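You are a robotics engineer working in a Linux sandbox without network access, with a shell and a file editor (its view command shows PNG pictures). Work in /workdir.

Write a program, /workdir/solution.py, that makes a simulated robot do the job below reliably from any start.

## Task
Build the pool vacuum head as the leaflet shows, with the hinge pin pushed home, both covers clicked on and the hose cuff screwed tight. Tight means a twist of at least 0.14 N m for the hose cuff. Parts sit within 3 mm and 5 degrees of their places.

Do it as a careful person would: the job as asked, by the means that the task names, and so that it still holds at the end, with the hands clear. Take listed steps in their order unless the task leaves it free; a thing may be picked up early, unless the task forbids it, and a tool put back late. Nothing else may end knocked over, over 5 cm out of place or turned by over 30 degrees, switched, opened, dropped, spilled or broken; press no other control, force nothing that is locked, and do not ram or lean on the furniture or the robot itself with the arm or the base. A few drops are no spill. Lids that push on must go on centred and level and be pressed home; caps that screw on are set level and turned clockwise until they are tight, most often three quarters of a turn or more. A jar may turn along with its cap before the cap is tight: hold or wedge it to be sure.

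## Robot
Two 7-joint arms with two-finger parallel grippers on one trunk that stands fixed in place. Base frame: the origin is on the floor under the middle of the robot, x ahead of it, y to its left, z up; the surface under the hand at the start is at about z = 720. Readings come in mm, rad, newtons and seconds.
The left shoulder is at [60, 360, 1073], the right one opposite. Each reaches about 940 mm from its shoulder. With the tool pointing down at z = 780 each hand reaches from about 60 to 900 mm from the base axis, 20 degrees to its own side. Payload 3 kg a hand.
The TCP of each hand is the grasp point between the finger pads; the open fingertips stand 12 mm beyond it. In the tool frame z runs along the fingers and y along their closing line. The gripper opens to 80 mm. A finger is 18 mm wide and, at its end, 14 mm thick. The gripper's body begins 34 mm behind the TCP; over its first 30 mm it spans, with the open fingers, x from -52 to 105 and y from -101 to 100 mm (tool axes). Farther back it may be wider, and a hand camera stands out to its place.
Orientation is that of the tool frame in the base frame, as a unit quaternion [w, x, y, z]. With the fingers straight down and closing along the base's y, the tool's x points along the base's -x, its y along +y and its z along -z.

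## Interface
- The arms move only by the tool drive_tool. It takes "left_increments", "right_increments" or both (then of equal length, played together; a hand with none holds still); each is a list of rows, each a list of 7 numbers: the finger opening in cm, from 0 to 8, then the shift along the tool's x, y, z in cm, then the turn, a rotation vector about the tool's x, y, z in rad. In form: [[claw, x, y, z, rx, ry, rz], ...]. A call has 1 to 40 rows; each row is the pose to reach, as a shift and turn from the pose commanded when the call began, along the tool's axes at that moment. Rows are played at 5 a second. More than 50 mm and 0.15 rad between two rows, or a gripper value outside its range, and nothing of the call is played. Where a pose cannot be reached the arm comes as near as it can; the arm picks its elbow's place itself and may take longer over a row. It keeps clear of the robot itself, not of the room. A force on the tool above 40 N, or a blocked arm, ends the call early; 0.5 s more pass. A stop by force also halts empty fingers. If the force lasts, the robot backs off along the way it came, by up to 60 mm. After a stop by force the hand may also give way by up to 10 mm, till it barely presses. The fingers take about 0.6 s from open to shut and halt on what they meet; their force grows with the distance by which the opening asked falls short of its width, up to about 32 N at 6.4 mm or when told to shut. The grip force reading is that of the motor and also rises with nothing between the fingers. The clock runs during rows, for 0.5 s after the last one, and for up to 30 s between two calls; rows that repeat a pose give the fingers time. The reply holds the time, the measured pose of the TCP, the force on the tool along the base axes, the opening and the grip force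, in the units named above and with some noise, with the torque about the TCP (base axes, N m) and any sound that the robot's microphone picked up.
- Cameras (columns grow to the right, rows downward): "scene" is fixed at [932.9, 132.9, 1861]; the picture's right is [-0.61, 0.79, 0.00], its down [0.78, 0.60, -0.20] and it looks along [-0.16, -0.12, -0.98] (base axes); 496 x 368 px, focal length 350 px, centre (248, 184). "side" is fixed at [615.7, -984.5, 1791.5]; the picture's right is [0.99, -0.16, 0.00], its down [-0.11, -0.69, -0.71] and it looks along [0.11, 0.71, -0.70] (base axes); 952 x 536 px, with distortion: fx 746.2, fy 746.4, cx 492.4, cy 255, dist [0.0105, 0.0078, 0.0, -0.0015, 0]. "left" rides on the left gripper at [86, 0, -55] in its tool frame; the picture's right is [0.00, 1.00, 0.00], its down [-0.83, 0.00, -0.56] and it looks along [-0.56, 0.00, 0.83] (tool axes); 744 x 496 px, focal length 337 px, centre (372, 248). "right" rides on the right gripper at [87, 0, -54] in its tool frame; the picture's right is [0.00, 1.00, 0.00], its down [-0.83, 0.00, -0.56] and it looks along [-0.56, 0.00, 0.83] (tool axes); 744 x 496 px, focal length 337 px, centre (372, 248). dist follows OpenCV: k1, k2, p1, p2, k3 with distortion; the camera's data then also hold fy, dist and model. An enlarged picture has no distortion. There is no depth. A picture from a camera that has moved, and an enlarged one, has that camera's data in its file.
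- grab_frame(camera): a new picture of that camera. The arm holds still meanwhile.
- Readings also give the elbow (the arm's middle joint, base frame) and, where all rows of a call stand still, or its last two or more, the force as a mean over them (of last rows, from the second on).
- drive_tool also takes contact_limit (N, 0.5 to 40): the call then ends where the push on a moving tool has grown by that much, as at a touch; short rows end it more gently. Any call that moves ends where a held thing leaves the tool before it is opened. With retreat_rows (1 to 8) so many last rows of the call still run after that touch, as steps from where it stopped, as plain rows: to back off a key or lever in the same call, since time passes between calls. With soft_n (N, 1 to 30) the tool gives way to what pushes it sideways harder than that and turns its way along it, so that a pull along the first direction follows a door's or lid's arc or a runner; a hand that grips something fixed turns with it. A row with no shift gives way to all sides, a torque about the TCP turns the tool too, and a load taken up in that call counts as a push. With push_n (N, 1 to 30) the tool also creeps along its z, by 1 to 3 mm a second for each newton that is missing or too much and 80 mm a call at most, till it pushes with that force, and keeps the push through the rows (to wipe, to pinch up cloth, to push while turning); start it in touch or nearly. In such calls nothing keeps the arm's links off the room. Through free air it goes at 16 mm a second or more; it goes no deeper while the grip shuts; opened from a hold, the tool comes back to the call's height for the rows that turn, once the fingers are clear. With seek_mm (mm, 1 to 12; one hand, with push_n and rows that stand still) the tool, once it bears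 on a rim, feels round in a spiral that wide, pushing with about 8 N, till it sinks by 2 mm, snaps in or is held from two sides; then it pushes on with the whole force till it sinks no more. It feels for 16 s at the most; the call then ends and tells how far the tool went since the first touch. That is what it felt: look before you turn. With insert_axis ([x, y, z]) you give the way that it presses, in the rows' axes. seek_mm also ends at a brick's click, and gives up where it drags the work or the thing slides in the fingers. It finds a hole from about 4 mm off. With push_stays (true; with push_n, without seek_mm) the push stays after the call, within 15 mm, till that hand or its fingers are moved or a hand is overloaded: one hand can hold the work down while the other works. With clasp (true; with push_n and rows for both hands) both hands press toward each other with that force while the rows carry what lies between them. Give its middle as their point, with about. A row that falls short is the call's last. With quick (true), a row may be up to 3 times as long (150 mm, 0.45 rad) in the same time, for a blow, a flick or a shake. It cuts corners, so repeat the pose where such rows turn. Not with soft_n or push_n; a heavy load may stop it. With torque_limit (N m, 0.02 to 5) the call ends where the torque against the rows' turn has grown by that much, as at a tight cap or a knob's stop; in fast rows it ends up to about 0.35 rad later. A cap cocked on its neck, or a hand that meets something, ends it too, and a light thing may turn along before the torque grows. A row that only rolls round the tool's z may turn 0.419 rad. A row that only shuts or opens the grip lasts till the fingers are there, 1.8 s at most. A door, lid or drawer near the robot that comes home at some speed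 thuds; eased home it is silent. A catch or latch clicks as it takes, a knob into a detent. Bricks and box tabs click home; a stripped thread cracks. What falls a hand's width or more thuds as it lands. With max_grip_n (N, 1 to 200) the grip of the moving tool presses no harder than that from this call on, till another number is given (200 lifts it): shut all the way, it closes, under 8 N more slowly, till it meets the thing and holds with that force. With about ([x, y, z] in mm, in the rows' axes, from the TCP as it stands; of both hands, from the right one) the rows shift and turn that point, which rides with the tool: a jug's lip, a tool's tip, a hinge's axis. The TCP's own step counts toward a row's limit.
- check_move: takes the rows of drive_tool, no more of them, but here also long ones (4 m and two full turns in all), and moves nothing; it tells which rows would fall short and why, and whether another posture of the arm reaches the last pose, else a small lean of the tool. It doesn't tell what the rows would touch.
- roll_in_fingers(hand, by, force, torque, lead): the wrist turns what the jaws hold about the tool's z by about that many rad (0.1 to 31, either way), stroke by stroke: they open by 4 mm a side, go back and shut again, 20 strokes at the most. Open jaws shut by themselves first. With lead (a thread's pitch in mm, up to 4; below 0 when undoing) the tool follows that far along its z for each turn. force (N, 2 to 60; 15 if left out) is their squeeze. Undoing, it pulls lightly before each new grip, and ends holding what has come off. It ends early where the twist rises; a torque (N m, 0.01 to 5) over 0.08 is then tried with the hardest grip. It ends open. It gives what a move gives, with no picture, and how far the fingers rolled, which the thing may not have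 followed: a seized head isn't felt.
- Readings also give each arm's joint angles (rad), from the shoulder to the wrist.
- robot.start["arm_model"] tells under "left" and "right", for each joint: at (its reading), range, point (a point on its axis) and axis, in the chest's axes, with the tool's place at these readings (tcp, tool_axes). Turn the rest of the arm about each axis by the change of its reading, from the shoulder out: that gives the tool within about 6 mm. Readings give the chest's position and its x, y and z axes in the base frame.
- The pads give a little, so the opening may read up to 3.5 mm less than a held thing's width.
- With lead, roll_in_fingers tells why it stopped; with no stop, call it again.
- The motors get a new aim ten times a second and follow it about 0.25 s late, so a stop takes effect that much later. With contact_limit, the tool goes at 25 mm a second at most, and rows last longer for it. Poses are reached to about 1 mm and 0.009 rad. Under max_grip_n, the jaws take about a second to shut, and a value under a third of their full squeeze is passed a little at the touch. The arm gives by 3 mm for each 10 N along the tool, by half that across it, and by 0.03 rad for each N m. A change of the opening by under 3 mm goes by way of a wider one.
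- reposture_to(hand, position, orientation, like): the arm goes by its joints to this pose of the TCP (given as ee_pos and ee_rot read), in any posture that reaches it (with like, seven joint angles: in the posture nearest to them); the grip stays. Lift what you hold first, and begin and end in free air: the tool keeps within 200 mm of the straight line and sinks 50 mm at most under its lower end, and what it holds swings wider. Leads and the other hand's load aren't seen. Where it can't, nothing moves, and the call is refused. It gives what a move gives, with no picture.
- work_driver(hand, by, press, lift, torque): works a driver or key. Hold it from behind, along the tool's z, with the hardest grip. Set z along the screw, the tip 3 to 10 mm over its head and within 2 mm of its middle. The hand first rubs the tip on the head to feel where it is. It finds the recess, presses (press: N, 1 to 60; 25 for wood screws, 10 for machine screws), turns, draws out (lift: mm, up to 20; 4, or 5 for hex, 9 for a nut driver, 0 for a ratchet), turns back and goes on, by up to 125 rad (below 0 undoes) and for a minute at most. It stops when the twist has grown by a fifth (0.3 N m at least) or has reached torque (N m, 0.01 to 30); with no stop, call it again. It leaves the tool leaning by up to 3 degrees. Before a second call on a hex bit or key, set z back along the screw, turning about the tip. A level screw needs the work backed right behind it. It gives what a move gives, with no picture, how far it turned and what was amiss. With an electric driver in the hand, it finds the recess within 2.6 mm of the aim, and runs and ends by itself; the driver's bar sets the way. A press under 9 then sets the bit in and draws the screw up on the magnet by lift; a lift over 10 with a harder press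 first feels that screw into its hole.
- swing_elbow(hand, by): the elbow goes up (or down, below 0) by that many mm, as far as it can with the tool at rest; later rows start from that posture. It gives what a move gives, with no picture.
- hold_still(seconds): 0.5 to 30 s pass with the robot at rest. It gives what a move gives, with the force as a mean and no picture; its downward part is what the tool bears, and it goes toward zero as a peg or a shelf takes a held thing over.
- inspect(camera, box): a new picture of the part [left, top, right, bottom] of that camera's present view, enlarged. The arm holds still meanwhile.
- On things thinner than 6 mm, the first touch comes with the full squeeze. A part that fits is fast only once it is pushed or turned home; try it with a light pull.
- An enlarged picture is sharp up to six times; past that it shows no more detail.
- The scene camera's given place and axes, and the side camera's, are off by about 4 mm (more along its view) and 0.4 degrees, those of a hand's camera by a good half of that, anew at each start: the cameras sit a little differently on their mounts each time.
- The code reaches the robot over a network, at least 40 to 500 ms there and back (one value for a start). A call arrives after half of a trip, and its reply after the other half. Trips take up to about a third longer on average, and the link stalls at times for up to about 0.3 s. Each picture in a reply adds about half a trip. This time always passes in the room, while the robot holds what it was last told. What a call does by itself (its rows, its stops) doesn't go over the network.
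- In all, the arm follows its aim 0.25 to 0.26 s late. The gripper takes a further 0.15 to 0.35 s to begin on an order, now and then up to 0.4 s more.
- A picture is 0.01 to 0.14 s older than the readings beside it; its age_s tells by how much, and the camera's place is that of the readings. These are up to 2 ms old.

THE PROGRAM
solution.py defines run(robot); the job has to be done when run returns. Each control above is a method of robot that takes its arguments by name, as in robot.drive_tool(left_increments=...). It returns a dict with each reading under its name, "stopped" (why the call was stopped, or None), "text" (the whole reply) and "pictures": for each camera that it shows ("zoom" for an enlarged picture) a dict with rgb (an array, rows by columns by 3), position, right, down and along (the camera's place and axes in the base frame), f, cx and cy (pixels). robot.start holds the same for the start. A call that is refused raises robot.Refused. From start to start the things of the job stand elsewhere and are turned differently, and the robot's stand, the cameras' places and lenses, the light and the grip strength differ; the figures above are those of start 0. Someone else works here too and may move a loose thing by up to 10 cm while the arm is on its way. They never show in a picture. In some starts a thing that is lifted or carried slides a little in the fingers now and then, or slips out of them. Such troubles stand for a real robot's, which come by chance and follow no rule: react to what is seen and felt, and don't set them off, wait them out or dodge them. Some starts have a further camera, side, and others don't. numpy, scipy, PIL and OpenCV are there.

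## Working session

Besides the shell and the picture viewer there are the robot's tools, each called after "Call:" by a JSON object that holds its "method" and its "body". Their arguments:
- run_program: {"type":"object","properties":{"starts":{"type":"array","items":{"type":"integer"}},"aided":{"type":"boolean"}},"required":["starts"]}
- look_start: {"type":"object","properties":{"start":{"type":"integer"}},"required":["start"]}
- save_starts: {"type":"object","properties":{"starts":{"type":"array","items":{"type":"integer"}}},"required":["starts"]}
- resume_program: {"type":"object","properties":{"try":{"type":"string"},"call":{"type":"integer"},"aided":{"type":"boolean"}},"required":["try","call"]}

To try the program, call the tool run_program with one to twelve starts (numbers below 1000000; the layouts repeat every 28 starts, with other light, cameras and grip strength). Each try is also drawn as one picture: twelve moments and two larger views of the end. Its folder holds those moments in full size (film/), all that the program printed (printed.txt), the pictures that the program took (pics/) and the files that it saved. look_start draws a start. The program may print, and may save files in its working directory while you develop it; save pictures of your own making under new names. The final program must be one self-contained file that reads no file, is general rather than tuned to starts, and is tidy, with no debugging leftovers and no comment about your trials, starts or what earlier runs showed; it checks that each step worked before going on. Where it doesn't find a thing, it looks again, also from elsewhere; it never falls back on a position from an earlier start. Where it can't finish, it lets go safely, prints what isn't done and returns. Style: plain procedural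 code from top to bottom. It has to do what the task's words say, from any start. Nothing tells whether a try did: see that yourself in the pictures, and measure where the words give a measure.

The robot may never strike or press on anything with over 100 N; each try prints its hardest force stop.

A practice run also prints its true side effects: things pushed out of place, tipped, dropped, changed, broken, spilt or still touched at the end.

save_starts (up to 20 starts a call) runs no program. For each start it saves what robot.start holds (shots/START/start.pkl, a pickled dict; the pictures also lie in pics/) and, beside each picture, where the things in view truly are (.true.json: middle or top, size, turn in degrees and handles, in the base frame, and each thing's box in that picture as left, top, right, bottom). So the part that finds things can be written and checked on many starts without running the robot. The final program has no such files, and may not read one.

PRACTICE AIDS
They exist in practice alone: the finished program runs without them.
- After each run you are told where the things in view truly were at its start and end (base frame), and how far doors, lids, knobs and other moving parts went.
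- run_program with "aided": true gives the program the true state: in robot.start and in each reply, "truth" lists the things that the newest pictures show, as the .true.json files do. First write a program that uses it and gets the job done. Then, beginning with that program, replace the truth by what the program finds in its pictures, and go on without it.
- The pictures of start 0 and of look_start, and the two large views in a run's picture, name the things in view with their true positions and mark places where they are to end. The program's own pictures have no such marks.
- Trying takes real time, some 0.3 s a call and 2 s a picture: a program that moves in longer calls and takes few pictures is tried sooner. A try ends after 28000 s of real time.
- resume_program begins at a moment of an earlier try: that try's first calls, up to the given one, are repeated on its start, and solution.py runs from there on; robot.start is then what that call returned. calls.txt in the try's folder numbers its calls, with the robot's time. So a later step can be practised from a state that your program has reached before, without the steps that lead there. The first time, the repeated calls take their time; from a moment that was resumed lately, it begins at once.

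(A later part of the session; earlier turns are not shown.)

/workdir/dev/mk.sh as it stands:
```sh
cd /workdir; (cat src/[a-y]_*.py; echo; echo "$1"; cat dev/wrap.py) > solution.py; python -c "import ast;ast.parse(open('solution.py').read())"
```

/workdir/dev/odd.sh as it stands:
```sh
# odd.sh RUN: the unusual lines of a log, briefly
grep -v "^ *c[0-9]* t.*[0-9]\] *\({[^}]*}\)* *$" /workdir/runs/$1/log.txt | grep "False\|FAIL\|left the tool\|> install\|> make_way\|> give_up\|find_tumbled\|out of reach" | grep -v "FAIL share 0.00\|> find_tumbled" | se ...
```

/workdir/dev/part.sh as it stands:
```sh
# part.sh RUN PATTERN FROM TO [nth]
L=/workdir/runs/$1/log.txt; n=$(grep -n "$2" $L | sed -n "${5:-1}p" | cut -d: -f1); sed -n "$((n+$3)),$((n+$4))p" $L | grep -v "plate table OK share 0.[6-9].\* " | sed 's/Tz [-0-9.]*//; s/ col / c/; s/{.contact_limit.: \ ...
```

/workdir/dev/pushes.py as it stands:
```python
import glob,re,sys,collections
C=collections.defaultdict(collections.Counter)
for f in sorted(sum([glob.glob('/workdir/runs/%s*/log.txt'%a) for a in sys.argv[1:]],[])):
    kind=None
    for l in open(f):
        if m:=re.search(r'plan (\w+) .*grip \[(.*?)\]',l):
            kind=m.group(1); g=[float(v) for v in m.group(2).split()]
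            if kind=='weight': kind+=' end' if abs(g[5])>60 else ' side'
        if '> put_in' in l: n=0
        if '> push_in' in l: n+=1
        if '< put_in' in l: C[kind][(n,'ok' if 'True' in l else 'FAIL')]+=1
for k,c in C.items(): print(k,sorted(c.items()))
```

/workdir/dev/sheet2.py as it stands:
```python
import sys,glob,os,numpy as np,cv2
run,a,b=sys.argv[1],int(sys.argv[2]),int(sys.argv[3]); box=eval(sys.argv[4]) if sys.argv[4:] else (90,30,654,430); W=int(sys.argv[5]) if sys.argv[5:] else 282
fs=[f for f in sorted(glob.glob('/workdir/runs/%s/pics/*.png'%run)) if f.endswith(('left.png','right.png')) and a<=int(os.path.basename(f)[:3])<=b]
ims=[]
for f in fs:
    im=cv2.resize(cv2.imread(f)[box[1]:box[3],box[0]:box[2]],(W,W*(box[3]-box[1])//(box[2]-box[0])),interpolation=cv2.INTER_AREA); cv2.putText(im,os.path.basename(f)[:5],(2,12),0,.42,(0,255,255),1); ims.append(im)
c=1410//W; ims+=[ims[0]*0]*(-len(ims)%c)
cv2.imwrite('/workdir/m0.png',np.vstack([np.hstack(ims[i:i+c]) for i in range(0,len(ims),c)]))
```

```bash
cd /workdir && W=190 sh dev/part.sh 040_start2054 "> install ('weight', (0, -69" 76 100 | grep -v "^[<>] \(line_up\|push_in\) *$\|line_up True" | sed 's/ STOP.*/ STOP/';  grep "plate table" runs/040_start2054/log.txt | sed -n '/p\[8[1-9]\]/p' | cut -c1-150 | head -4; W=170 sh dev/part.sh 040_start2054 "> install ('handle', (0, 0, 46.2), 3" 1 40 | sed 's/ STOP.*/ STOP/'; python dev/sheet2.py 040_start2054 250 283 "(130,100,614,496)" 350
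```

```text
p[93] weight left OK share 0.93* c0.99 moved [ 0.3 -0.3 -0.8  0.  -0.  -0. ]  true_err [ 1.3 -0.5  0.4]
c281 t624 l 3 [647.9, -80.7, 763.2] gap 55.7 F [0.7, 0.0, -1.3]  L4  
p[94] weight left OK share 0.92* c1.00 moved [ 0.2 -0.4 -0.9  0.   0.  -0. ]  true_err [ 1.2 -0.2  0.3]
c283 t626 l 3 [647.7, -80.4, 762.6] gap 55.7 F [-0.4, 0.6, -2.1]  L4  
c284 t628 l 5 [647.2, -80.1, 755.9] gap 55.7 F [0.5, 0.3, -2.4]  L4  
p[95] weight left OK share 0.93* c0.99 moved [ 0.2 -0.3 -0.7  0.   0.  -0. ]  true_err [ 1.6 -0.9  0.4]
< push_in True
< put_in True
> leave 
c286 t631 l 4 [647.3, -80.0, 755.9] gap 62.8 F [0.9, -0.4, 0.4]    
c287 t633 l 6 [647.2, -79.8, 800.7] gap 62.8 F [0.7, 0.3, -0.4]    
c288 t634 l 3 [647.1, -79.8, 805.7] gap 69.7 F [-1.3, -0.3, 0.7]    
p[96] weight plate OK share 0.95* c0.97 moved [ 0.   0.  -0.1 -0.9 -0.  -0. ] place [ -0.5 -68.4  21.9] true_err [ 1.5 -1.  -0.2]
< leave None
< install None
> install ('weight', (0, 69, 22), 0, 'real 639 s')
> grasp 
plan weight [649.2 440.3 727.9] left cost 3.3 grip [  0.   0. -11.   0.   0.   0.]
c290 t641 l 18 [649.2, 440.0, 828.1] gap 33.6 F [-0.8, -0.8, 0.0]    
      p[81] plate table OK share 0.86* col 0.96 moved [ 0.2 -0.1  0.2 -0.   0.   0.1]  true_err [ 0.6 -0.8  0.2]
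      p[82] plate table OK share 0.90* col 1.00 moved [ 0.1  0.1  0.  -0.   0.  -0.1]  true_err [ 0.7 -0.6  0.2]
      p[83] plate table OK share 0.88* col 0.98 moved [ 0.1 -0.2 -0.1 -0.   0.  -0. ]  true_err [ 0.8 -0.8  0.2]
      p[84] plate table OK share 0.88* col 0.98 moved [ 0.   0.4 -0.  -0.   0.   0. ]  true_err [ 0.9 -0.4  0.1]
> grasp 
plan handle [ 687.7 -143.4  733.6] left cost 7.1 grip [-55.8   0.7  -6.9   6.  -10.   -0.5]
c66 t200 r 17 [449.1, -418.9, 1000.2] gap 52.6 F [-0.7, 0.4, 0.2]    
c67 t205 l 21 [684.1, -142.7, 838.9] gap 40.5 F [-0.5, 0.9, 0.0]    
p[25] handle table OK share 0.84* c1.00 moved [-0.5  1.1  0.  -0.  -0.   1.7]  true_err [ 0.2 -0.4  0.6]
c69 t207 l 4 [684.3, -139.6, 769.0] gap 40.5 F [-0.8, -0.1, -0.2]    
p[26] handle table OK share 0.85* c1.00 moved [-0.  -0.1 -0.1  0.  -0.1  0. ]  true_err [ 0.2 -0.5  0.6]
c71 t210 l 3 [684.1, -139.8, 769.2] gap 40.5 F [-0.4, 0.6, 0.1]    
c72 t212 l 3 [684.1, -139.5, 740.6] gap 40.5 F [0.3, -0.3, 0.2]  L5  
c73 t214 l 4 [684.2, -139.2, 740.4] gap 25.9 F [0.2, 0.3, -0.2]    
< grasp True
> put_in 
c74 t216 l 5 [684.9, -139.6, 759.7] gap 0.1 F [0.2, 0.3, 5.0]    
< put_in False
> give_up 
> set_down 
c75 t218 l 4 [684.7, -139.4, 760.1] gap 41.2 F [-0.4, -0.2, 1.0]    
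c76 t220 l 6 [684.8, -140.4, 800.8] gap 41.2 F [1.2, -0.2, 0.7]    
< set_down None
> survey 
c77 t224 l 16 [641.8, 260.6, 1010.7] gap 41.2 F [0.8, -0.8, 0.1]    
c79 t228 r 10 [640.4, -260.3, 1009.8] gap 52.6 F [-0.1, 0.5, 0.3]    
p[27] weight table OK share 0.82* c1.00 moved [-1.7 -0.7 -0.   0.  -0.  -0.2]  true_err [ 0.3 -0.6 -0.1]
p[27] weight table OK share 0.95* c1.00 moved [ 2.9 -0.  -0.   0.  -0.  -0. ]  true_err [ 1.1 -0.3 -0.1]
p[27] weight table OK share 0.95* c1.00 moved [ 1.  -1.6 -0.   0.  -0.   0.1]  true_err [ 0.2 -0.7 -0.1]
p[27] weight table OK share 0.86* c1.00 moved [ 0.9 -1.4 -0.   0.  -0.   0.4]  true_err [-0.2 -0.4 -0.1]
p[27] cover table OK share 0.85* c1.00 moved [-0.2 -0.1 -0.   0.  -0.   0.2]  true_err [ 0.  -0.6  0.6]
p[27] wheel table FAIL share 0.00* c0.00 moved [0. 0. 0. 0. 0. 0.]  true_err [ 0.2  2.5 -1.3]
p[28] wheel table OK share 0.80* c1.00 moved [-1.2 -3.3 -0.   0.  -0.  -0.4]  true_err [-0.1 -0.9 -1.2]
p[27] wheel table FAIL share 0.00* c0.00 moved [0. 0. 0. 0. 0. 0.]  true_err [ 1.2  2.5 -1.2]
p[28] wheel table OK share 0.74* c1.00 moved [-1.2 -3.  -0.  -0.   0.   0.8]  true_err [ 0.7 -0.7 -1.2]
p[27] wheel table FAIL share 0.00* c0.00 moved [0. 0. 0. 0. 0. 0.]  true_err [ 0.2  2.7 -1.3]
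p[28] wheel table OK share 0.76* c1.00 moved [-1.  -2.7 -0.   0.   0.   0. ]  true_err [-0.2 -0.1 -1.3]
p[27] pin table FAIL share 0.00* c0.00 moved [0. 0. 0. 0. 0. 0.]  true_err [1.  2.8 0.5]
p[28] pin table OK share 0.78* c0.98 moved [-1.1 -2.8 -0.  -0.  -0.  -0.2]  true_err [-0.2  0.   0.5]
p[27] wheel table OK share 0.84* c1.00 moved [ 2.3  3.  -0.1  0.   0.  -1.1]  true_err [ 2.8 -1.8 -0.9]
p[27] cover table OK share 0.73* c0.99 moved [-0.1  1.  -0.   0.  -0.   0.3]  true_err [-0.8 -0.2  0.6]
p[27] cuff table FAIL share 0.00* c0.00 moved [0. 0. 0. 0. 0. 0.]  true_err [-0.4  0.3  0.3]
p[28] cuff table OK share 0.76* c1.00 moved [ 0.   0.1  0.  -0.   0.  -0. ]  true_err [-0.3  0.2  0.3]
```

View /workdir/m0.png

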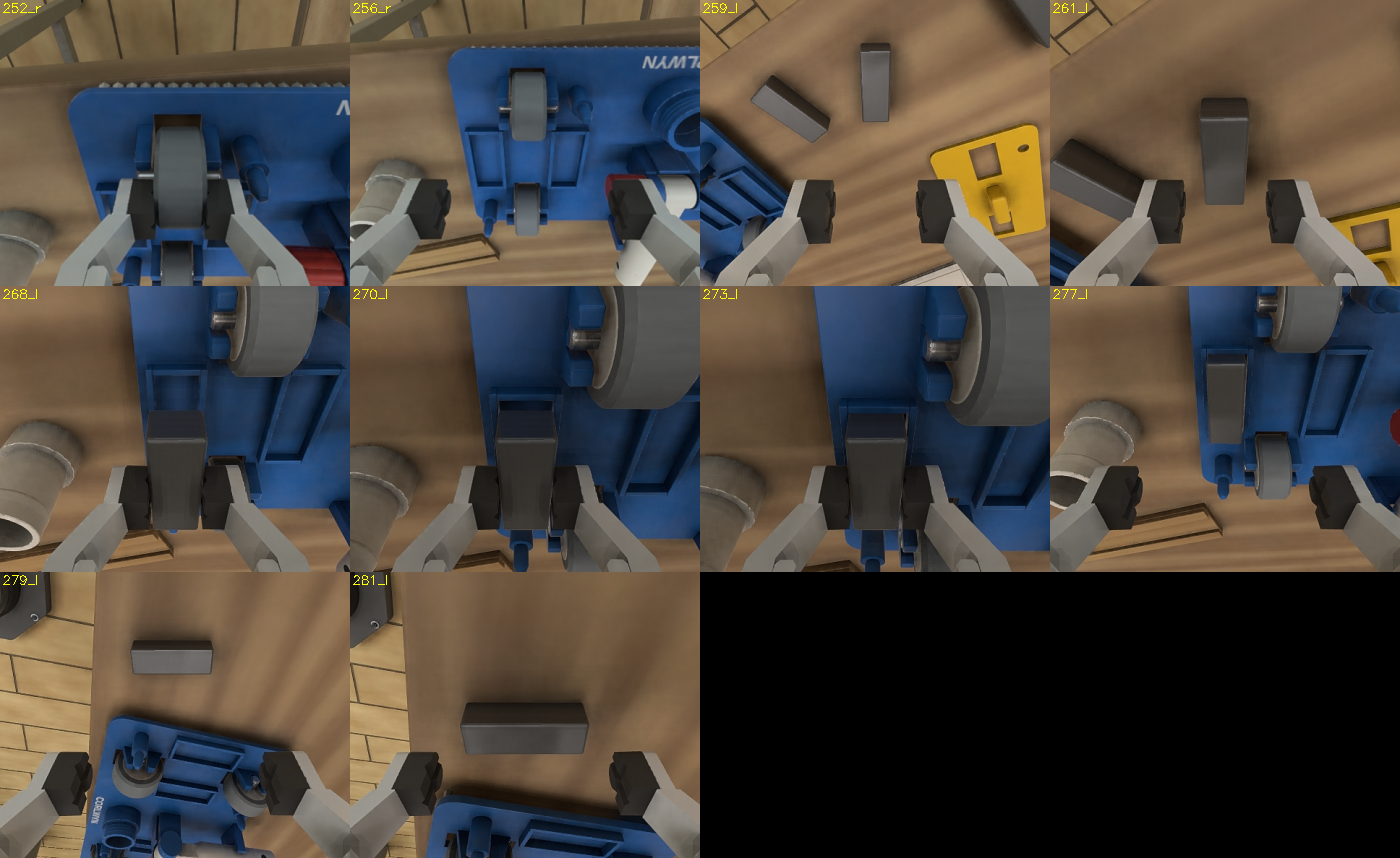

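```bash
cd /workdir && sh dev/mk.sh
```

```text
(no output)
```

Call:
{"method": "run_program", "body": {"starts": [2063,2064,2065,2066,2067,2068,2069,2070,2071,2072,2073,2074]}}

```text
start 2063: the program ran to its end; ended at 815 s after 398 calls; force stops 0; side effects: none; picture: runs/041_start2063/film.png
truly, at the start (base frame, mm): vacuum head plate middle [805.0, 60.0, 749.0], turned -83.0 degrees; pole handle middle [655.0, -194.0, 733.0], turned -100.0 degrees; hinge pin middle [589.0, -307.0, 730.0], turned -88.0 degrees; vacuum head wheel middle [869.0, -196.0, 748.0], turned -99.0 degrees; ballast weight middle [755.0, 497.0, 728.0], turned -95.0 degrees; vacuum head wheel middle [860.0, -255.0, 748.0], turned -99.0 degrees; ballast weight middle [667.0, 418.0, 728.0], turned -83.0 degrees; vacuum head wheel middle [849.0, -314.0, 748.0], turned -99.0 degrees; ballast weight middle [604.0, 310.0, 728.0], turned -79.0 degrees; vacuum head wheel middle [842.0, -374.0, 748.0], turned -99.0 degrees; ballast weight middle [605.0, 164.0, 728.0], turned -92.0 degrees; wheel cover middle [818.0, 402.0, 730.0], turned -92.0 degrees; wheel cover middle [833.0, 288.0, 730.0], turned -91.0 degrees; hose cuff middle [746.0, -295.0, 748.0], turned -67.0 degrees; wheel rest middle [854.0, -284.0, 725.0], turned -99.0 degrees; slotted lateral middle [761.0, -552.0, 734.0], turned -87.0 degrees
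truly, at the end (base frame, mm): vacuum head plate middle [665.0, -38.0, 749.0], turned -87.0 degrees; pole handle middle [723.0, -36.0, 766.0], turned -87.0 degrees; hinge pin middle [666.0, -53.0, 766.0], turned -87.0 degrees; vacuum head wheel middle [614.0, -140.0, 743.0], turned -88.0 degrees; ballast weight middle [661.0, 31.0, 742.0], turned -88.0 degrees; vacuum head wheel middle [605.0, 60.0, 743.0], turned -88.0 degrees; ballast weight middle [658.0, 93.0, 742.0], turned -88.0 degrees; vacuum head wheel middle [723.0, -135.0, 743.0], turned -87.0 degrees; ballast weight middle [668.0, -108.0, 742.0], turned -88.0 degrees; vacuum head wheel middle [715.0, 65.0, 743.0], turned -87.0 degrees; ballast weight middle [670.0, -170.0, 742.0], turned 93.0 degrees; wheel cover middle [669.0, -138.0, 763.0], turned -87.0 degrees; wheel cover middle [660.0, 62.0, 763.0], turned -87.0 degrees; hose cuff middle [613.0, -41.0, 778.0], turned 146.0 degrees; slotted lateral middle [761.0, -552.0, 734.0], turned -87.0 degrees; slotted lateral middle [751.0, -618.0, 734.0], turned -92.0 degrees
pictures 124 calls 398 real 1024 failed fits 0 {'drops': 0, 'surveys': 1, 'inspects': 2, 'installs': 14, 'aside': 0, 'pushes': 16, 'giveup': 0, 'short': 2, 'repost': 0, 'tumbled': 0}

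start 2064: the program ran to its end; ended at 785 s after 367 calls; force stops 0; side effects: none; picture: runs/041_start2064/film.png
truly, at the start (base frame, mm): vacuum head plate middle [815.0, 28.0, 749.0], turned -92.0 degrees; pole handle middle [683.0, -165.0, 733.0], turned -94.0 degrees; hinge pin middle [626.0, -238.0, 730.0], turned -93.0 degrees; vacuum head wheel middle [839.0, -202.0, 748.0], turned -89.0 degrees; ballast weight middle [611.0, 444.0, 728.0], turned -93.0 degrees; vacuum head wheel middle [841.0, -262.0, 748.0], turned -89.0 degrees; ballast weight middle [656.0, 381.0, 728.0], turned -65.0 degrees; vacuum head wheel middle [840.0, -322.0, 748.0], turned -89.0 degrees; ballast weight middle [643.0, 308.0, 728.0], turned -111.0 degrees; vacuum head wheel middle [843.0, -382.0, 748.0], turned -89.0 degrees; ballast weight middle [667.0, 222.0, 728.0], turned -106.0 degrees; wheel cover middle [800.0, 416.0, 730.0], turned -100.0 degrees; wheel cover middle [857.0, 274.0, 730.0], turned -87.0 degrees; hose cuff middle [708.0, -306.0, 748.0], turned -122.0 degrees; wheel rest middle [840.0, -292.0, 725.0], turned -89.0 degrees
truly, at the end (base frame, mm): vacuum head plate middle [656.0, -10.0, 749.0], turned -93.0 degrees; pole handle middle [714.0, -12.0, 766.0], turned -93.0 degrees; hinge pin middle [655.0, -23.0, 766.0], turned -93.0 degrees; vacuum head wheel middle [595.0, -105.0, 743.0], turned -93.0 degrees; ballast weight middle [659.0, 60.0, 742.0], turned -93.0 degrees; vacuum head wheel middle [606.0, 94.0, 743.0], turned -94.0 degrees; ballast weight middle [662.0, 122.0, 742.0], turned -93.0 degrees; vacuum head wheel middle [705.0, -112.0, 743.0], turned -93.0 degrees; ballast weight middle [649.0, -140.0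, 742.0], turned -93.0 degrees; vacuum head wheel middle [716.0, 88.0, 743.0], turned -93.0 degrees; ballast weight middle [652.0, -78.0, 742.0], turned -93.0 degrees; wheel cover middle [651.0, -109.0, 763.0], turned -93.0 degrees; wheel cover middle [661.0, 90.0, 763.0], turned -93.0 degrees; hose cuff middle [604.0, -7.0, 778.0], turned 85.0 degrees; slotted lateral middle [761.0, -552.0, 734.0], turned -87.0 degrees; slotted lateral middle [751.0, -618.0, 734.0], turned -92.0 degrees
pictures 110 calls 367 real 932 failed fits 0 {'drops': 0, 'surveys': 1, 'inspects': 2, 'installs': 14, 'aside': 0, 'pushes': 13, 'giveup': 0, 'short': 2, 'repost': 0, 'tumbled': 0}

start 2065: the program ran to its end; ended at 783 s after 393 calls; force stops 0; side effects: none; picture: runs/041_start2065/film.png
truly, at the start (base frame, mm): vacuum head plate middle [781.0, 58.0, 749.0], turned -73.0 degrees; pole handle middle [713.0, -188.0, 733.0], turned -105.0 degrees; hinge pin middle [679.0, -266.0, 730.0], turned -71.0 degrees; vacuum head wheel middle [844.0, -217.0, 748.0], turned -88.0 degrees; ballast weight middle [636.0, 454.0, 728.0], turned -63.0 degrees; vacuum head wheel middle [845.0, -277.0, 748.0], turned -88.0 degrees; ballast weight middle [643.0, 365.0, 728.0], turned -106.0 degrees; vacuum head wheel middle [845.0, -337.0, 748.0], turned -88.0 degrees; ballast weight middle [640.0, 305.0, 728.0], turned -102.0 degrees; vacuum head wheel middle [849.0, -397.0, 748.0], turned -88.0 degrees; ballast weight middle [650.0, 261.0, 728.0], turned -94.0 degrees; wheel cover middle [911.0, 423.0, 730.0], turned -79.0 degrees; wheel cover middle [815.0, 290.0, 730.0], turned -90.0 degrees; hose cuff middle [754.0, -309.0, 748.0], turned -99.0 degrees;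 wheel rest middle [845.0, -307.0, 725.0], turned -88.0 degrees
truly, at the end (base frame, mm): vacuum head plate middle [657.0, -2.0, 749.0], turned -92.0 degrees; pole handle middle [715.0, -4.0, 766.0], turned -92.0 degrees; hinge pin middle [657.0, -17.0, 765.0], turned -92.0 degrees; vacuum head wheel middle [598.0, -100.0, 743.0], turned -93.0 degrees; ballast weight middle [654.0, -71.0, 742.0], turned -93.0 degrees; vacuum head wheel middle [607.0, 100.0, 743.0], turned -93.0 degrees; ballast weight middle [652.0, -134.0, 742.0], turned -92.0 degrees; vacuum head wheel middle [716.0, 95.0, 743.0], turned -92.0 degrees; ballast weight middle [663.0, 129.0, 742.0], turned -92.0 degrees; vacuum head wheel middle [707.0, -104.0, 743.0], turned -92.0 degrees; ballast weight middle [659.0, 67.0, 742.0], turned -93.0 degrees; wheel cover middle [661.0, 98.0, 763.0], turned -92.0 degrees; wheel cover middle [653.0, -102.0, 763.0], turned -92.0 degrees; hose cuff middle [605.0, 0.0, 778.0], turned 109.0 degrees; slotted lateral middle [761.0, -552.0, 734.0], turned -87.0 degrees; slotted lateral middle [751.0, -618.0, 734.0], turned -92.0 degrees
pictures 119 calls 393 real 940 failed fits 0 {'drops': 0, 'surveys': 1, 'inspects': 2, 'installs': 15, 'aside': 1, 'pushes': 14, 'giveup': 0, 'short': 1, 'repost': 1, 'tumbled': 1}

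start 2066: the program ran to its end; ended at 682 s after 364 calls; force stops 0; side effects: none; picture: runs/041_start2066/film.png
truly, at the start (base frame, mm): vacuum head plate middle [747.0, 50.0, 749.0], turned -66.0 degrees; pole handle middle [696.0, -196.0, 733.0], turned -76.0 degrees; hinge pin middle [609.0, -318.0, 730.0], turned -84.0 degrees; vacuum head wheel middle [826.0, -193.0, 748.0], turned -81.0 degrees; ballast weight middle [624.0, 451.0, 728.0], turned -64.0 degrees; vacuum head wheel middle [836.0, -252.0, 748.0], turned -81.0 degrees; ballast weight middle [604.0, 360.0, 728.0], turned -98.0 degrees; vacuum head wheel middle [843.0, -312.0, 748.0], turned -81.0 degrees; ballast weight middle [651.0, 319.0, 728.0], turned -93.0 degrees; vacuum head wheel middle [855.0, -371.0, 748.0], turned -81.0 degrees; ballast weight middle [646.0, 261.0, 728.0], turned -93.0 degrees; wheel cover middle [869.0, 449.0, 730.0], turned -78.0 degrees; wheel cover middle [862.0, 315.0, 730.0], turned -93.0 degrees; hose cuff middle [698.0, -287.0, 748.0], turned -116.0 degrees
truly, at the end (base frame, mm): vacuum head plate middle [666.0, -13.0, 749.0], turned -91.0 degrees; pole handle middle [724.0, -14.0, 766.0], turned -90.0 degrees; hinge pin middle [666.0, -28.0, 765.0], turned -91.0 degrees; vacuum head wheel middle [611.0, 88.0, 743.0], turned -90.0 degrees; ballast weight middle [666.0, -82.0, 742.0], turned -90.0 degrees; vacuum head wheel middle [720.0, -114.0, 743.0], turned -91.0 degrees; ballast weight middle [664.0, -145.0, 742.0], turned -90.0 degrees; vacuum head wheel middle [722.0, 85.0, 743.0], turned -90.0 degrees; ballast weight middle [667.0, 55.0, 742.0], turned -90.0 degrees; vacuum head wheel middle [610.0, -113.0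, 743.0], turned -91.0 degrees; ballast weight middle [668.0, 117.0, 742.0], turned -91.0 degrees; wheel cover middle [667.0, 87.0, 763.0], turned -90.0 degrees; wheel cover middle [665.0, -113.0, 763.0], turned -91.0 degrees; hose cuff middle [614.0, -13.0, 778.0], turned 93.0 degrees; slotted lateral middle [761.0, -552.0, 734.0], turned -87.0 degrees; slotted lateral middle [751.0, -618.0, 734.0], turned -92.0 degrees
pictures 111 calls 364 real 880 failed fits 0 {'drops': 0, 'surveys': 1, 'inspects': 2, 'installs': 14, 'aside': 0, 'pushes': 14, 'giveup': 0, 'short': 1, 'repost': 0, 'tumbled': 0}

start 2067: the program ran to its end; ended at 861 s after 434 calls; force stops 0; side effects: none; picture: runs/041_start2067/film.png
truly, at the start (base frame, mm): vacuum head plate middle [781.0, 48.0, 749.0], turned -96.0 degrees; pole handle middle [676.0, -172.0, 733.0], turned -112.0 degrees; hinge pin middle [617.0, -298.0, 730.0], turned -63.0 degrees; vacuum head wheel middle [842.0, -194.0, 748.0], turned -97.0 degrees; ballast weight middle [620.0, 465.0, 728.0], turned -78.0 degrees; vacuum head wheel middle [835.0, -254.0, 748.0], turned -97.0 degrees; ballast weight middle [617.0, 413.0, 728.0], turned -115.0 degrees; vacuum head wheel middle [826.0, -313.0, 748.0], turned -97.0 degrees; ballast weight middle [663.0, 319.0, 728.0], turned -100.0 degrees; vacuum head wheel middle [821.0, -373.0, 748.0], turned -97.0 degrees; ballast weight middle [634.0, 249.0, 728.0], turned -86.0 degrees; wheel cover middle [856.0, 441.0, 730.0], turned -65.0 degrees; wheel cover middle [826.0, 292.0, 730.0], turned -90.0 degrees; hose cuff middle [699.0, -284.0, 748.0], turned -108.0 degrees; wheel rest middle [830.0, -284.0, 725.0], turned -97.0 degrees
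truly, at the end (base frame, mm): vacuum head plate middle [666.0, -12.0, 749.0], turned -91.0 degrees; pole handle middle [725.0, -12.0, 766.0], turned -90.0 degrees; hinge pin middle [666.0, -27.0, 765.0], turned -90.0 degrees; vacuum head wheel middle [610.0, -111.0, 743.0], turned -91.0 degrees; ballast weight middle [668.0, 120.0, 742.0], turned -91.0 degrees; vacuum head wheel middle [723.0, 87.0, 743.0], turned -91.0 degrees; ballast weight middle [665.0, -143.0, 742.0], turned -91.0 degrees; vacuum head wheel middle [612.0, 88.0, 743.0], turned -91.0 degrees; ballast weight middle [667.0, 58.0, 742.0], turned -90.0 degrees; vacuum head wheel middle [721.0, -113.0, 743.0], turned -91.0 degrees; ballast weight middle [667.0, -81.0, 742.0], turned -91.0 degrees; wheel cover middle [667.0, 88.0, 763.0], turned -91.0 degrees; wheel cover middle [665.0, -112.0, 763.0], turned -90.0 degrees; hose cuff middle [614.0, -11.0, 778.0], turned 102.0 degrees; slotted lateral middle [761.0, -552.0, 734.0], turned -87.0 degrees; slotted lateral middle [751.0, -618.0, 734.0], turned -92.0 degrees
pictures 131 calls 434 real 1096 failed fits 3 {'drops': 1, 'surveys': 2, 'inspects': 3, 'installs': 16, 'aside': 1, 'pushes': 16, 'giveup': 1, 'short': 1, 'repost': 0, 'tumbled': 2}

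start 2068: the program ran to its end; ended at 709 s after 369 calls; force stops 0; side effects: none; picture: runs/041_start2068/film.png
truly, at the start (base frame, mm): vacuum head plate middle [798.0, 46.0, 749.0], turned -83.0 degrees; pole handle middle [715.0, -174.0, 733.0], turned -99.0 degrees; hinge pin middle [594.0, -169.0, 730.0], turned -83.0 degrees; vacuum head wheel middle [841.0, -166.0, 748.0], turned -84.0 degrees; ballast weight middle [626.0, 435.0, 728.0], turned -62.0 degrees; vacuum head wheel middle [847.0, -226.0, 748.0], turned -84.0 degrees; ballast weight middle [630.0, 385.0, 728.0], turned -96.0 degrees; vacuum head wheel middle [852.0, -285.0, 748.0], turned -84.0 degrees; ballast weight middle [652.0, 322.0, 728.0], turned -94.0 degrees; vacuum head wheel middle [860.0, -345.0, 748.0], turned -84.0 degrees; ballast weight middle [633.0, 261.0, 728.0], turned -86.0 degrees; wheel cover middle [857.0, 403.0, 730.0], turned -92.0 degrees; wheel cover middle [827.0, 290.0, 730.0], turned -91.0 degrees; hose cuff middle [710.0, -297.0, 748.0], turned -116.0 degrees; wheel rest middle [849.0, -255.0, 725.0], turned -84.0 degrees
truly, at the end (base frame, mm): vacuum head plate middle [667.0, -17.0, 749.0], turned -89.0 degrees; pole handle middle [726.0, -17.0, 766.0], turned -88.0 degrees; hinge pin middle [667.0, -33.0, 765.0], turned -89.0 degrees; vacuum head wheel middle [614.0, -119.0, 743.0], turned -90.0 degrees; ballast weight middle [669.0, -87.0, 742.0], turned -89.0 degrees; vacuum head wheel middle [611.0, 81.0, 743.0], turned -89.0 degrees; ballast weight middle [666.0, 51.0, 742.0], turned -89.0 degrees; vacuum head wheel middle [721.0, 83.0, 743.0], turned -89.0 degrees; ballast weight middle [669.0, -149.0, 742.0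], turned -89.0 degrees; vacuum head wheel middle [724.0, -118.0, 743.0], turned -89.0 degrees; ballast weight middle [665.0, 113.0, 742.0], turned -89.0 degrees; wheel cover middle [666.0, 83.0, 763.0], turned -89.0 degrees; wheel cover middle [668.0, -117.0, 763.0], turned -89.0 degrees; hose cuff middle [615.0, -18.0, 778.0], turned 95.0 degrees; slotted lateral middle [761.0, -552.0, 734.0], turned -87.0 degrees; slotted lateral middle [751.0, -618.0, 734.0], turned -92.0 degrees
pictures 113 calls 369 real 923 failed fits 0 {'drops': 0, 'surveys': 1, 'inspects': 2, 'installs': 14, 'aside': 0, 'pushes': 14, 'giveup': 0, 'short': 1, 'repost': 0, 'tumbled': 0}

start 2069: the program ran to its end; ended at 738 s after 392 calls; force stops 0; side effects: none; picture: runs/041_start2069/film.png
truly, at the start (base frame, mm): vacuum head plate middle [725.0, 50.0, 749.0], turned -88.0 degrees; pole handle middle [668.0, -189.0, 733.0], turned -96.0 degrees; hinge pin middle [617.0, -264.0, 730.0], turned -114.0 degrees; vacuum head wheel middle [808.0, -185.0, 748.0], turned -87.0 degrees; ballast weight middle [740.0, 499.0, 728.0], turned -114.0 degrees; vacuum head wheel middle [812.0, -245.0, 748.0], turned -87.0 degrees; ballast weight middle [647.0, 367.0, 728.0], turned -118.0 degrees; vacuum head wheel middle [813.0, -305.0, 748.0], turned -87.0 degrees; ballast weight middle [650.0, 307.0, 728.0], turned -81.0 degrees; vacuum head wheel middle [818.0, -365.0, 748.0], turned -87.0 degrees; ballast weight middle [644.0, 246.0, 728.0], turned -102.0 degrees; wheel cover middle [822.0, 405.0, 730.0], turned -90.0 degrees; wheel cover middle [807.0, 273.0, 730.0], turned -85.0 degrees; hose cuff middle [698.0, -330.0, 748.0], turned -96.0 degrees; wheel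 rest middle [812.0, -275.0, 725.0], turned -87.0 degrees
truly, at the end (base frame, mm): vacuum head plate middle [657.0, -16.0, 749.0], turned -94.0 degrees; pole handle middle [716.0, -19.0, 766.0], turned -93.0 degrees; hinge pin middle [657.0, -30.0, 765.0], turned -94.0 degrees; vacuum head wheel middle [595.0, -112.0, 743.0], turned -94.0 degrees; ballast weight middle [648.0, -146.0, 742.0], turned -94.0 degrees; vacuum head wheel middle [611.0, 88.0, 743.0], turned -94.0 degrees; ballast weight middle [663.0, 53.0, 742.0], turned -94.0 degrees; vacuum head wheel middle [706.0, -119.0, 743.0], turned -94.0 degrees; ballast weight middle [653.0, -85.0, 742.0], turned -94.0 degrees; vacuum head wheel middle [719.0, 81.0, 743.0], turned -94.0 degrees; ballast weight middle [666.0, 115.0, 742.0], turned -94.0 degrees; wheel cover middle [650.0, -115.0, 763.0], turned -94.0 degrees; wheel cover middle [665.0, 84.0, 763.0], turned -94.0 degrees; hose cuff middle [606.0, -12.0, 778.0], turned 110.0 degrees; slotted lateral middle [761.0, -552.0, 734.0], turned -87.0 degrees; slotted lateral middle [751.0, -618.0, 734.0], turned -92.0 degrees
pictures 122 calls 392 real 953 failed fits 0 {'drops': 0, 'surveys': 1, 'inspects': 2, 'installs': 14, 'aside': 0, 'pushes': 18, 'giveup': 0, 'short': 0, 'repost': 0, 'tumbled': 0}

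start 2070: the program ran to its end; ended at 989 s after 439 calls; force stops 0; side effects: none; picture: runs/041_start2070/film.png
truly, at the start (base frame, mm): vacuum head plate middle [794.0, 60.0, 749.0], turned -95.0 degrees; pole handle middle [686.0, -201.0, 733.0], turned -90.0 degrees; hinge pin middle [604.0, -269.0, 730.0], turned -87.0 degrees; vacuum head wheel middle [826.0, -175.0, 748.0], turned -97.0 degrees; ballast weight middle [610.0, 441.0, 728.0], turned -82.0 degrees; vacuum head wheel middle [819.0, -235.0, 748.0], turned -97.0 degrees; ballast weight middle [647.0, 394.0, 728.0], turned -82.0 degrees; vacuum head wheel middle [809.0, -294.0, 748.0], turned -97.0 degrees; ballast weight middle [643.0, 340.0, 728.0], turned -54.0 degrees; vacuum head wheel middle [804.0, -354.0, 748.0], turned -97.0 degrees; ballast weight middle [625.0, 168.0, 728.0], turned -80.0 degrees; wheel cover middle [812.0, 410.0, 730.0], turned -95.0 degrees; wheel cover middle [826.0, 289.0, 730.0], turned -86.0 degrees; hose cuff middle [711.0, -288.0, 748.0], turned -76.0 degrees; slotted lateral middle [751.0, -618.0, 734.0], turned -92.0 degrees; slotted lateral middle [766.0, -691.0, 734.0], turned -89.0 degrees
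truly, at the end (base frame, mm): vacuum head plate middle [663.0, -13.0, 749.0], turned -93.0 degrees; pole handle middle [721.0, -15.0, 766.0], turned -92.0 degrees; hinge pin middle [662.0, -27.0, 766.0], turned -93.0 degrees; vacuum head wheel middle [603.0, -110.0, 743.0], turned -93.0 degrees; ballast weight middle [656.0, -144.0, 742.0], turned -93.0 degrees; vacuum head wheel middle [723.0, 85.0, 743.0], turned -93.0 degrees; ballast weight middle [670.0, 119.0, 742.0], turned -93.0 degrees; vacuum head wheel middle [613.0, 90.0, 743.0], turned -93.0 degrees; ballast weight middle [667.0, 56.0, 742.0], turned 87.0 degrees; vacuum head wheel middle [713.0, -116.0, 743.0], turned -93.0 degrees; ballast weight middle [659.0, -81.0, 742.0], turned 87.0 degrees; wheel cover middle [658.0, -113.0, 763.0], turned -93.0 degrees; wheel cover middle [668.0, 87.0, 763.0], turned -93.0 degrees; hose cuff middle [611.0, -10.0, 778.0], turned 116.0 degrees; slotted lateral middle [761.0, -552.0, 734.0], turned -87.0 degrees; slotted lateral middle [751.0, -618.0, 734.0], turned -92.0 degrees
pictures 135 calls 439 real 1115 failed fits 5 {'drops': 2, 'surveys': 3, 'inspects': 4, 'installs': 17, 'aside': 2, 'pushes': 14, 'giveup': 1, 'short': 2, 'repost': 0, 'tumbled': 2}

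start 2071: the program ran to its end; ended at 1123 s after 617 calls; force stops 0; side effects: none; picture: runs/041_start2071/film.png
truly, at the start (base frame, mm): vacuum head plate middle [754.0, 59.0, 749.0], turned -79.0 degrees; pole handle middle [674.0, -149.0, 733.0], turned -82.0 degrees; hinge pin middle [765.0, -336.0, 730.0], turned -89.0 degrees; vacuum head wheel middle [829.0, -192.0, 748.0], turned -79.0 degrees; ballast weight middle [676.0, 449.0, 728.0], turned -55.0 degrees; vacuum head wheel middle [841.0, -251.0, 748.0], turned -79.0 degrees; ballast weight middle [660.0, 385.0, 728.0], turned -74.0 degrees; vacuum head wheel middle [850.0, -310.0, 748.0], turned -79.0 degrees; ballast weight middle [642.0, 321.0, 728.0], turned -85.0 degrees; vacuum head wheel middle [865.0, -369.0, 748.0], turned -79.0 degrees; ballast weight middle [682.0, 262.0, 728.0], turned -112.0 degrees; wheel cover middle [884.0, 436.0, 730.0], turned -77.0 degrees; wheel cover middle [835.0, 299.0, 730.0], turned -82.0 degrees; hose cuff middle [705.0, -243.0, 748.0], turned -79.0 degrees
truly, at the end (base frame, mm): vacuum head plate middle [662.0, -3.0, 749.0], turned -90.0 degrees; pole handle middle [721.0, -3.0, 766.0], turned -89.0 degrees; hinge pin middle [662.0, -18.0, 765.0], turned -89.0 degrees; vacuum head wheel middle [608.0, 97.0, 743.0], turned -90.0 degrees; ballast weight middle [662.0, 129.0, 742.0], turned -90.0 degrees; vacuum head wheel middle [718.0, 98.0, 743.0], turned -90.0 degrees; ballast weight middle [663.0, -72.0, 742.0], turned -89.0 degrees; vacuum head wheel middle [718.0, -102.0, 743.0], turned -90.0 degrees; ballast weight middle [663.0, -135.0, 742.0], turned -90.0 degrees; vacuum head wheel middle [607.0, -102.0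, 743.0], turned -90.0 degrees; ballast weight middle [661.0, 67.0, 742.0], turned -90.0 degrees; wheel cover middle [662.0, 97.0, 763.0], turned -90.0 degrees; wheel cover middle [662.0, -103.0, 763.0], turned -90.0 degrees; hose cuff middle [610.0, -3.0, 778.0], turned 117.0 degrees; slotted lateral middle [761.0, -552.0, 734.0], turned -87.0 degrees; slotted lateral middle [751.0, -618.0, 734.0], turned -92.0 degrees
pictures 204 calls 617 real 1313 failed fits 8 {'drops': 2, 'surveys': 6, 'inspects': 7, 'installs': 19, 'aside': 0, 'pushes': 28, 'giveup': 4, 'short': 1, 'repost': 3, 'tumbled': 5}

start 2072: the program ran to its end; ended at 726 s after 389 calls; force stops 0; side effects: none; picture: runs/041_start2072/film.png
truly, at the start (base frame, mm): vacuum head plate middle [746.0, 52.0, 749.0], turned -75.0 degrees; pole handle middle [704.0, -162.0, 733.0], turned -80.0 degrees; hinge pin middle [592.0, -199.0, 730.0], turned -103.0 degrees; vacuum head wheel middle [831.0, -213.0, 748.0], turned -77.0 degrees; ballast weight middle [641.0, 452.0, 728.0], turned -118.0 degrees; vacuum head wheel middle [844.0, -271.0, 748.0], turned -77.0 degrees; ballast weight middle [674.0, 377.0, 728.0], turned -92.0 degrees; vacuum head wheel middle [855.0, -330.0, 748.0], turned -77.0 degrees; ballast weight middle [618.0, 330.0, 728.0], turned -69.0 degrees; vacuum head wheel middle [871.0, -388.0, 748.0], turned -77.0 degrees; ballast weight middle [641.0, 261.0, 728.0], turned -62.0 degrees; wheel cover middle [883.0, 405.0, 730.0], turned -93.0 degrees; wheel cover middle [815.0, 290.0, 730.0], turned -90.0 degrees; hose cuff middle [699.0, -285.0, 748.0], turned -81.0 degrees
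truly, at the end (base frame, mm): vacuum head plate middle [670.0, -16.0, 749.0], turned -94.0 degrees; pole handle middle [728.0, -19.0, 766.0], turned -94.0 degrees; hinge pin middle [669.0, -29.0, 766.0], turned -93.0 degrees; vacuum head wheel middle [718.0, -119.0, 743.0], turned -94.0 degrees; ballast weight middle [660.0, -146.0, 742.0], turned -94.0 degrees; vacuum head wheel middle [732.0, 81.0, 743.0], turned -94.0 degrees; ballast weight middle [674.0, 53.0, 742.0], turned -94.0 degrees; vacuum head wheel middle [622.0, 87.0, 743.0], turned -94.0 degrees; ballast weight middle [678.0, 116.0, 742.0], turned -94.0 degrees; vacuum head wheel middle [608.0, -111.0, 743.0], turned -93.0 degrees; ballast weight middle [665.0, -84.0, 742.0], turned -94.0 degrees; wheel cover middle [677.0, 84.0, 763.0], turned -94.0 degrees; wheel cover middle [663.0, -115.0, 763.0], turned -94.0 degrees; hose cuff middle [618.0, -12.0, 778.0], turned 124.0 degrees; slotted lateral middle [761.0, -552.0, 734.0], turned -87.0 degrees; slotted lateral middle [751.0, -618.0, 734.0], turned -92.0 degrees
pictures 122 calls 389 real 959 failed fits 0 {'drops': 0, 'surveys': 1, 'inspects': 2, 'installs': 14, 'aside': 0, 'pushes': 17, 'giveup': 0, 'short': 1, 'repost': 1, 'tumbled': 0}

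start 2073: the program ran to its end; ended at 1165 s after 506 calls; force stops 0; side effects: none; picture: runs/041_start2073/film.png
truly, at the start (base frame, mm): vacuum head plate middle [749.0, 59.0, 749.0], turned -77.0 degrees; pole handle middle [667.0, -205.0, 733.0], turned -83.0 degrees; hinge pin middle [626.0, -296.0, 730.0], turned -73.0 degrees; vacuum head wheel middle [894.0, -220.0, 748.0], turned -107.0 degrees; ballast weight middle [709.0, 498.0, 728.0], turned -94.0 degrees; vacuum head wheel middle [876.0, -277.0, 748.0], turned -107.0 degrees; ballast weight middle [618.0, 398.0, 728.0], turned -113.0 degrees; vacuum head wheel middle [856.0, -334.0, 748.0], turned -107.0 degrees; ballast weight middle [676.0, 321.0, 728.0], turned -58.0 degrees; vacuum head wheel middle [841.0, -392.0, 748.0], turned -107.0 degrees; ballast weight middle [679.0, 259.0, 728.0], turned -90.0 degrees; wheel cover middle [926.0, 435.0, 730.0], turned -116.0 degrees; wheel cover middle [834.0, 290.0, 730.0], turned -90.0 degrees; hose cuff middle [739.0, -290.0, 748.0], turned -93.0 degrees
truly, at the end (base frame, mm): vacuum head plate middle [659.0, -11.0, 749.0], turned -91.0 degrees; pole handle middle [717.0, -10.0, 766.0], turned -90.0 degrees; hinge pin middle [659.0, -26.0, 765.0], turned -90.0 degrees; vacuum head wheel middle [604.0, -110.0, 743.0], turned -90.0 degrees; ballast weight middle [659.0, 58.0, 742.0], turned -91.0 degrees; vacuum head wheel middle [605.0, 90.0, 743.0], turned -91.0 degrees; ballast weight middle [657.0, -142.0, 742.0], turned -91.0 degrees; vacuum head wheel middle [713.0, -110.0, 743.0], turned -91.0 degrees; ballast weight middle [658.0, -80.0, 742.0], turned 90.0 degrees; vacuum head wheel middle [715.0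, 89.0, 743.0], turned -91.0 degrees; ballast weight middle [660.0, 121.0, 742.0], turned -91.0 degrees; wheel cover middle [660.0, 89.0, 763.0], turned -91.0 degrees; wheel cover middle [658.0, -111.0, 763.0], turned -90.0 degrees; hose cuff middle [607.0, -10.0, 778.0], turned 117.0 degrees; slotted lateral middle [761.0, -552.0, 734.0], turned -87.0 degrees; slotted lateral middle [751.0, -618.0, 734.0], turned -92.0 degrees
pictures 157 calls 506 real 1215 failed fits 8 {'drops': 1, 'surveys': 3, 'inspects': 5, 'installs': 20, 'aside': 2, 'pushes': 16, 'giveup': 1, 'short': 0, 'repost': 3, 'tumbled': 4}

start 2074: the program ran to its end; ended at 808 s after 386 calls; force stops 0; side effects: none; picture: runs/041_start2074/film.png
truly, at the start (base frame, mm): vacuum head plate middle [793.0, 43.0, 749.0], turned -85.0 degrees; pole handle middle [672.0, -161.0, 733.0], turned -78.0 degrees; hinge pin middle [610.0, -302.0, 730.0], turned -105.0 degrees; vacuum head wheel middle [810.0, -215.0, 748.0], turned -77.0 degrees; ballast weight middle [617.0, 452.0, 728.0], turned -100.0 degrees; vacuum head wheel middle [823.0, -274.0, 748.0], turned -77.0 degrees; ballast weight middle [634.0, 361.0, 728.0], turned -102.0 degrees; vacuum head wheel middle [835.0, -333.0, 748.0], turned -77.0 degrees; ballast weight middle [630.0, 308.0, 728.0], turned -75.0 degrees; vacuum head wheel middle [850.0, -391.0, 748.0], turned -77.0 degrees; ballast weight middle [607.0, 234.0, 728.0], turned -70.0 degrees; wheel cover middle [806.0, 425.0, 730.0], turned -99.0 degrees; wheel cover middle [815.0, 284.0, 730.0], turned -95.0 degrees; hose cuff middle [698.0, -254.0, 748.0], turned -67.0 degrees; slotted lateral middle [766.0, -691.0, 734.0], turned -89.0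 degrees; slotted lateral middle [751.0, -618.0, 734.0], turned -92.0 degrees
truly, at the end (base frame, mm): vacuum head plate middle [657.0, 4.0, 749.0], turned -88.0 degrees; pole handle middle [716.0, 6.0, 766.0], turned -88.0 degrees; hinge pin middle [658.0, -10.0, 766.0], turned -87.0 degrees; vacuum head wheel middle [708.0, 105.0, 743.0], turned -87.0 degrees; ballast weight middle [662.0, -126.0, 742.0], turned -88.0 degrees; vacuum head wheel middle [606.0, -98.0, 743.0], turned -88.0 degrees; ballast weight middle [651.0, 135.0, 742.0], turned -88.0 degrees; vacuum head wheel middle [598.0, 102.0, 743.0], turned -87.0 degrees; ballast weight middle [654.0, 73.0, 742.0], turned -88.0 degrees; vacuum head wheel middle [716.0, -93.0, 743.0], turned -88.0 degrees; ballast weight middle [660.0, -65.0, 742.0], turned -88.0 degrees; wheel cover middle [662.0, -96.0, 763.0], turned -88.0 degrees; wheel cover middle [653.0, 104.0, 763.0], turned -87.0 degrees; hose cuff middle [605.0, 2.0, 778.0], turned 130.0 degrees; slotted lateral middle [761.0, -552.0, 734.0], turned -87.0 degrees; slotted lateral middle [751.0, -618.0, 734.0], turned -92.0 degrees
pictures 122 calls 386 real 1026 failed fits 0 {'drops': 0, 'surveys': 1, 'inspects': 2, 'installs': 14, 'aside': 0, 'pushes': 17, 'giveup': 0, 'short': 1, 'repost': 0, 'tumbled': 0}
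```

```bash
cd /workdir && cp dev/solution_039.py solution.py
```

```text
(no output)
```

```bash
cd /workdir; cat src/[a-y]_*.py | cmp - solution.py && cmp solution.py dev/solution_039.py && echo "solution.py is the clean build"; sh dev/odd.sh 041_start2071 120 | uniq -c | head -50; python dev/pushes.py 036 037 041 | tail -20 | cut -c1-200
```

```text
solution.py is the clean build
      1    c35 t105 r 15 [699.9, 25.2, 863.7] gap 80.1 F [0.0, 0.0, 0.0] Tz 0.01   ['right hand out of reach, approached as far as 
      1 I 'pin', (0, -19, 46.2), 0
      1    < push_in False
      1 I 'wheel', (-55, 100, 22.6), 0
      1    < push_in False
      1 I 'wheel', (-55, -100, 22.6), 0
      1    < push_in False
      1 I 'weight', (0, -131, 22), 0
      6    < push_in False
      1    < put_in False
      1    > give_up 
      1    < find_tumbled True [82, 83, 84] 0.81/0.59/0.81*/0.56/0.55/0.51/0.50/0.72 [676.7 249.5 728.5 176.6 -34.6  -0.7]  18s
      1 I 'weight', (0, -131, 22), 3
      1    p[91] weight table FAIL share 0.14/0.21* col 1.00
      1    < grasp False
      1    p[92] weight table FAIL share 0.20* col 1.00
      1    < find_tumbled True [94, 95, 96] 0.78*/0.47/0.64/0.79/0.58/0.52/0.53/0.78 [703.6 207.2 728.5   0.1  -0.8 157.6]  14s
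      1 I 'weight', (0, -69, 22), 0
      1    c307 t549 l 5 [676.2, 449.4, 756.0] gap 0.0  the held thing left the tool; the comma 
      1    < put_in False
      1    > give_up 
      1    < find_tumbled True [111, 112, 113] 0.78/0.45/0.78/0.57/0.56/0.79*/0.78/0.62/0.78 [ 677.4  449.1  727.3    2.7    0.6 -1
      1 I 'weight', (0, -69, 22), 3
      6    < push_in False
      1    < put_in False
      1    > give_up 
      1    < find_tumbled True [137, 138, 139] 0.87*/0.52/0.61/0.50/0.86/0.85/0.56/0.47 [ 661.4  371.2  728.2   -0.8    0.9 -164.1]
      1 I 'weight', (0, -69, 22), 6
      1    c413 t734 l 18 [658.9, 93.8, 815.2] gap 0.2  the held thing left the tool; the comma 
      1    < put_in False
      1    > give_up 
      1    < find_tumbled True [149, 150, 151] 0.82/0.49/0.83/0.54/0.83/0.66/0.60/0.56/0.84* [662.5 240.3 728.    0.2   0.9  11.7] 
handle [((1, 'ok'), 33), ((2, 'ok'), 3)]
pin [((0, 'FAIL'), 1), ((1, 'ok'), 34), ((2, 'FAIL'), 2), ((2, 'ok'), 6)]
wheel [((0, 'FAIL'), 5), ((1, 'ok'), 141), ((2, 'ok'), 3)]
weight side [((0, 'FAIL'), 3), ((1, 'ok'), 96), ((2, 'ok'), 10), ((6, 'FAIL'), 1)]
weight end [((0, 'FAIL'), 3), ((1, 'ok'), 30), ((2, 'ok'), 8), ((4, 'ok'), 3), ((6, 'FAIL'), 4), ((6, 'ok'), 1)]
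cover [((0, 'FAIL'), 2), ((1, 'ok'), 71), ((2, 'ok'), 2)]
cuff [((0, 'FAIL'), 1), ((1, 'ok'), 29), ((2, 'ok'), 6), ((3, 'ok'), 1)]
```

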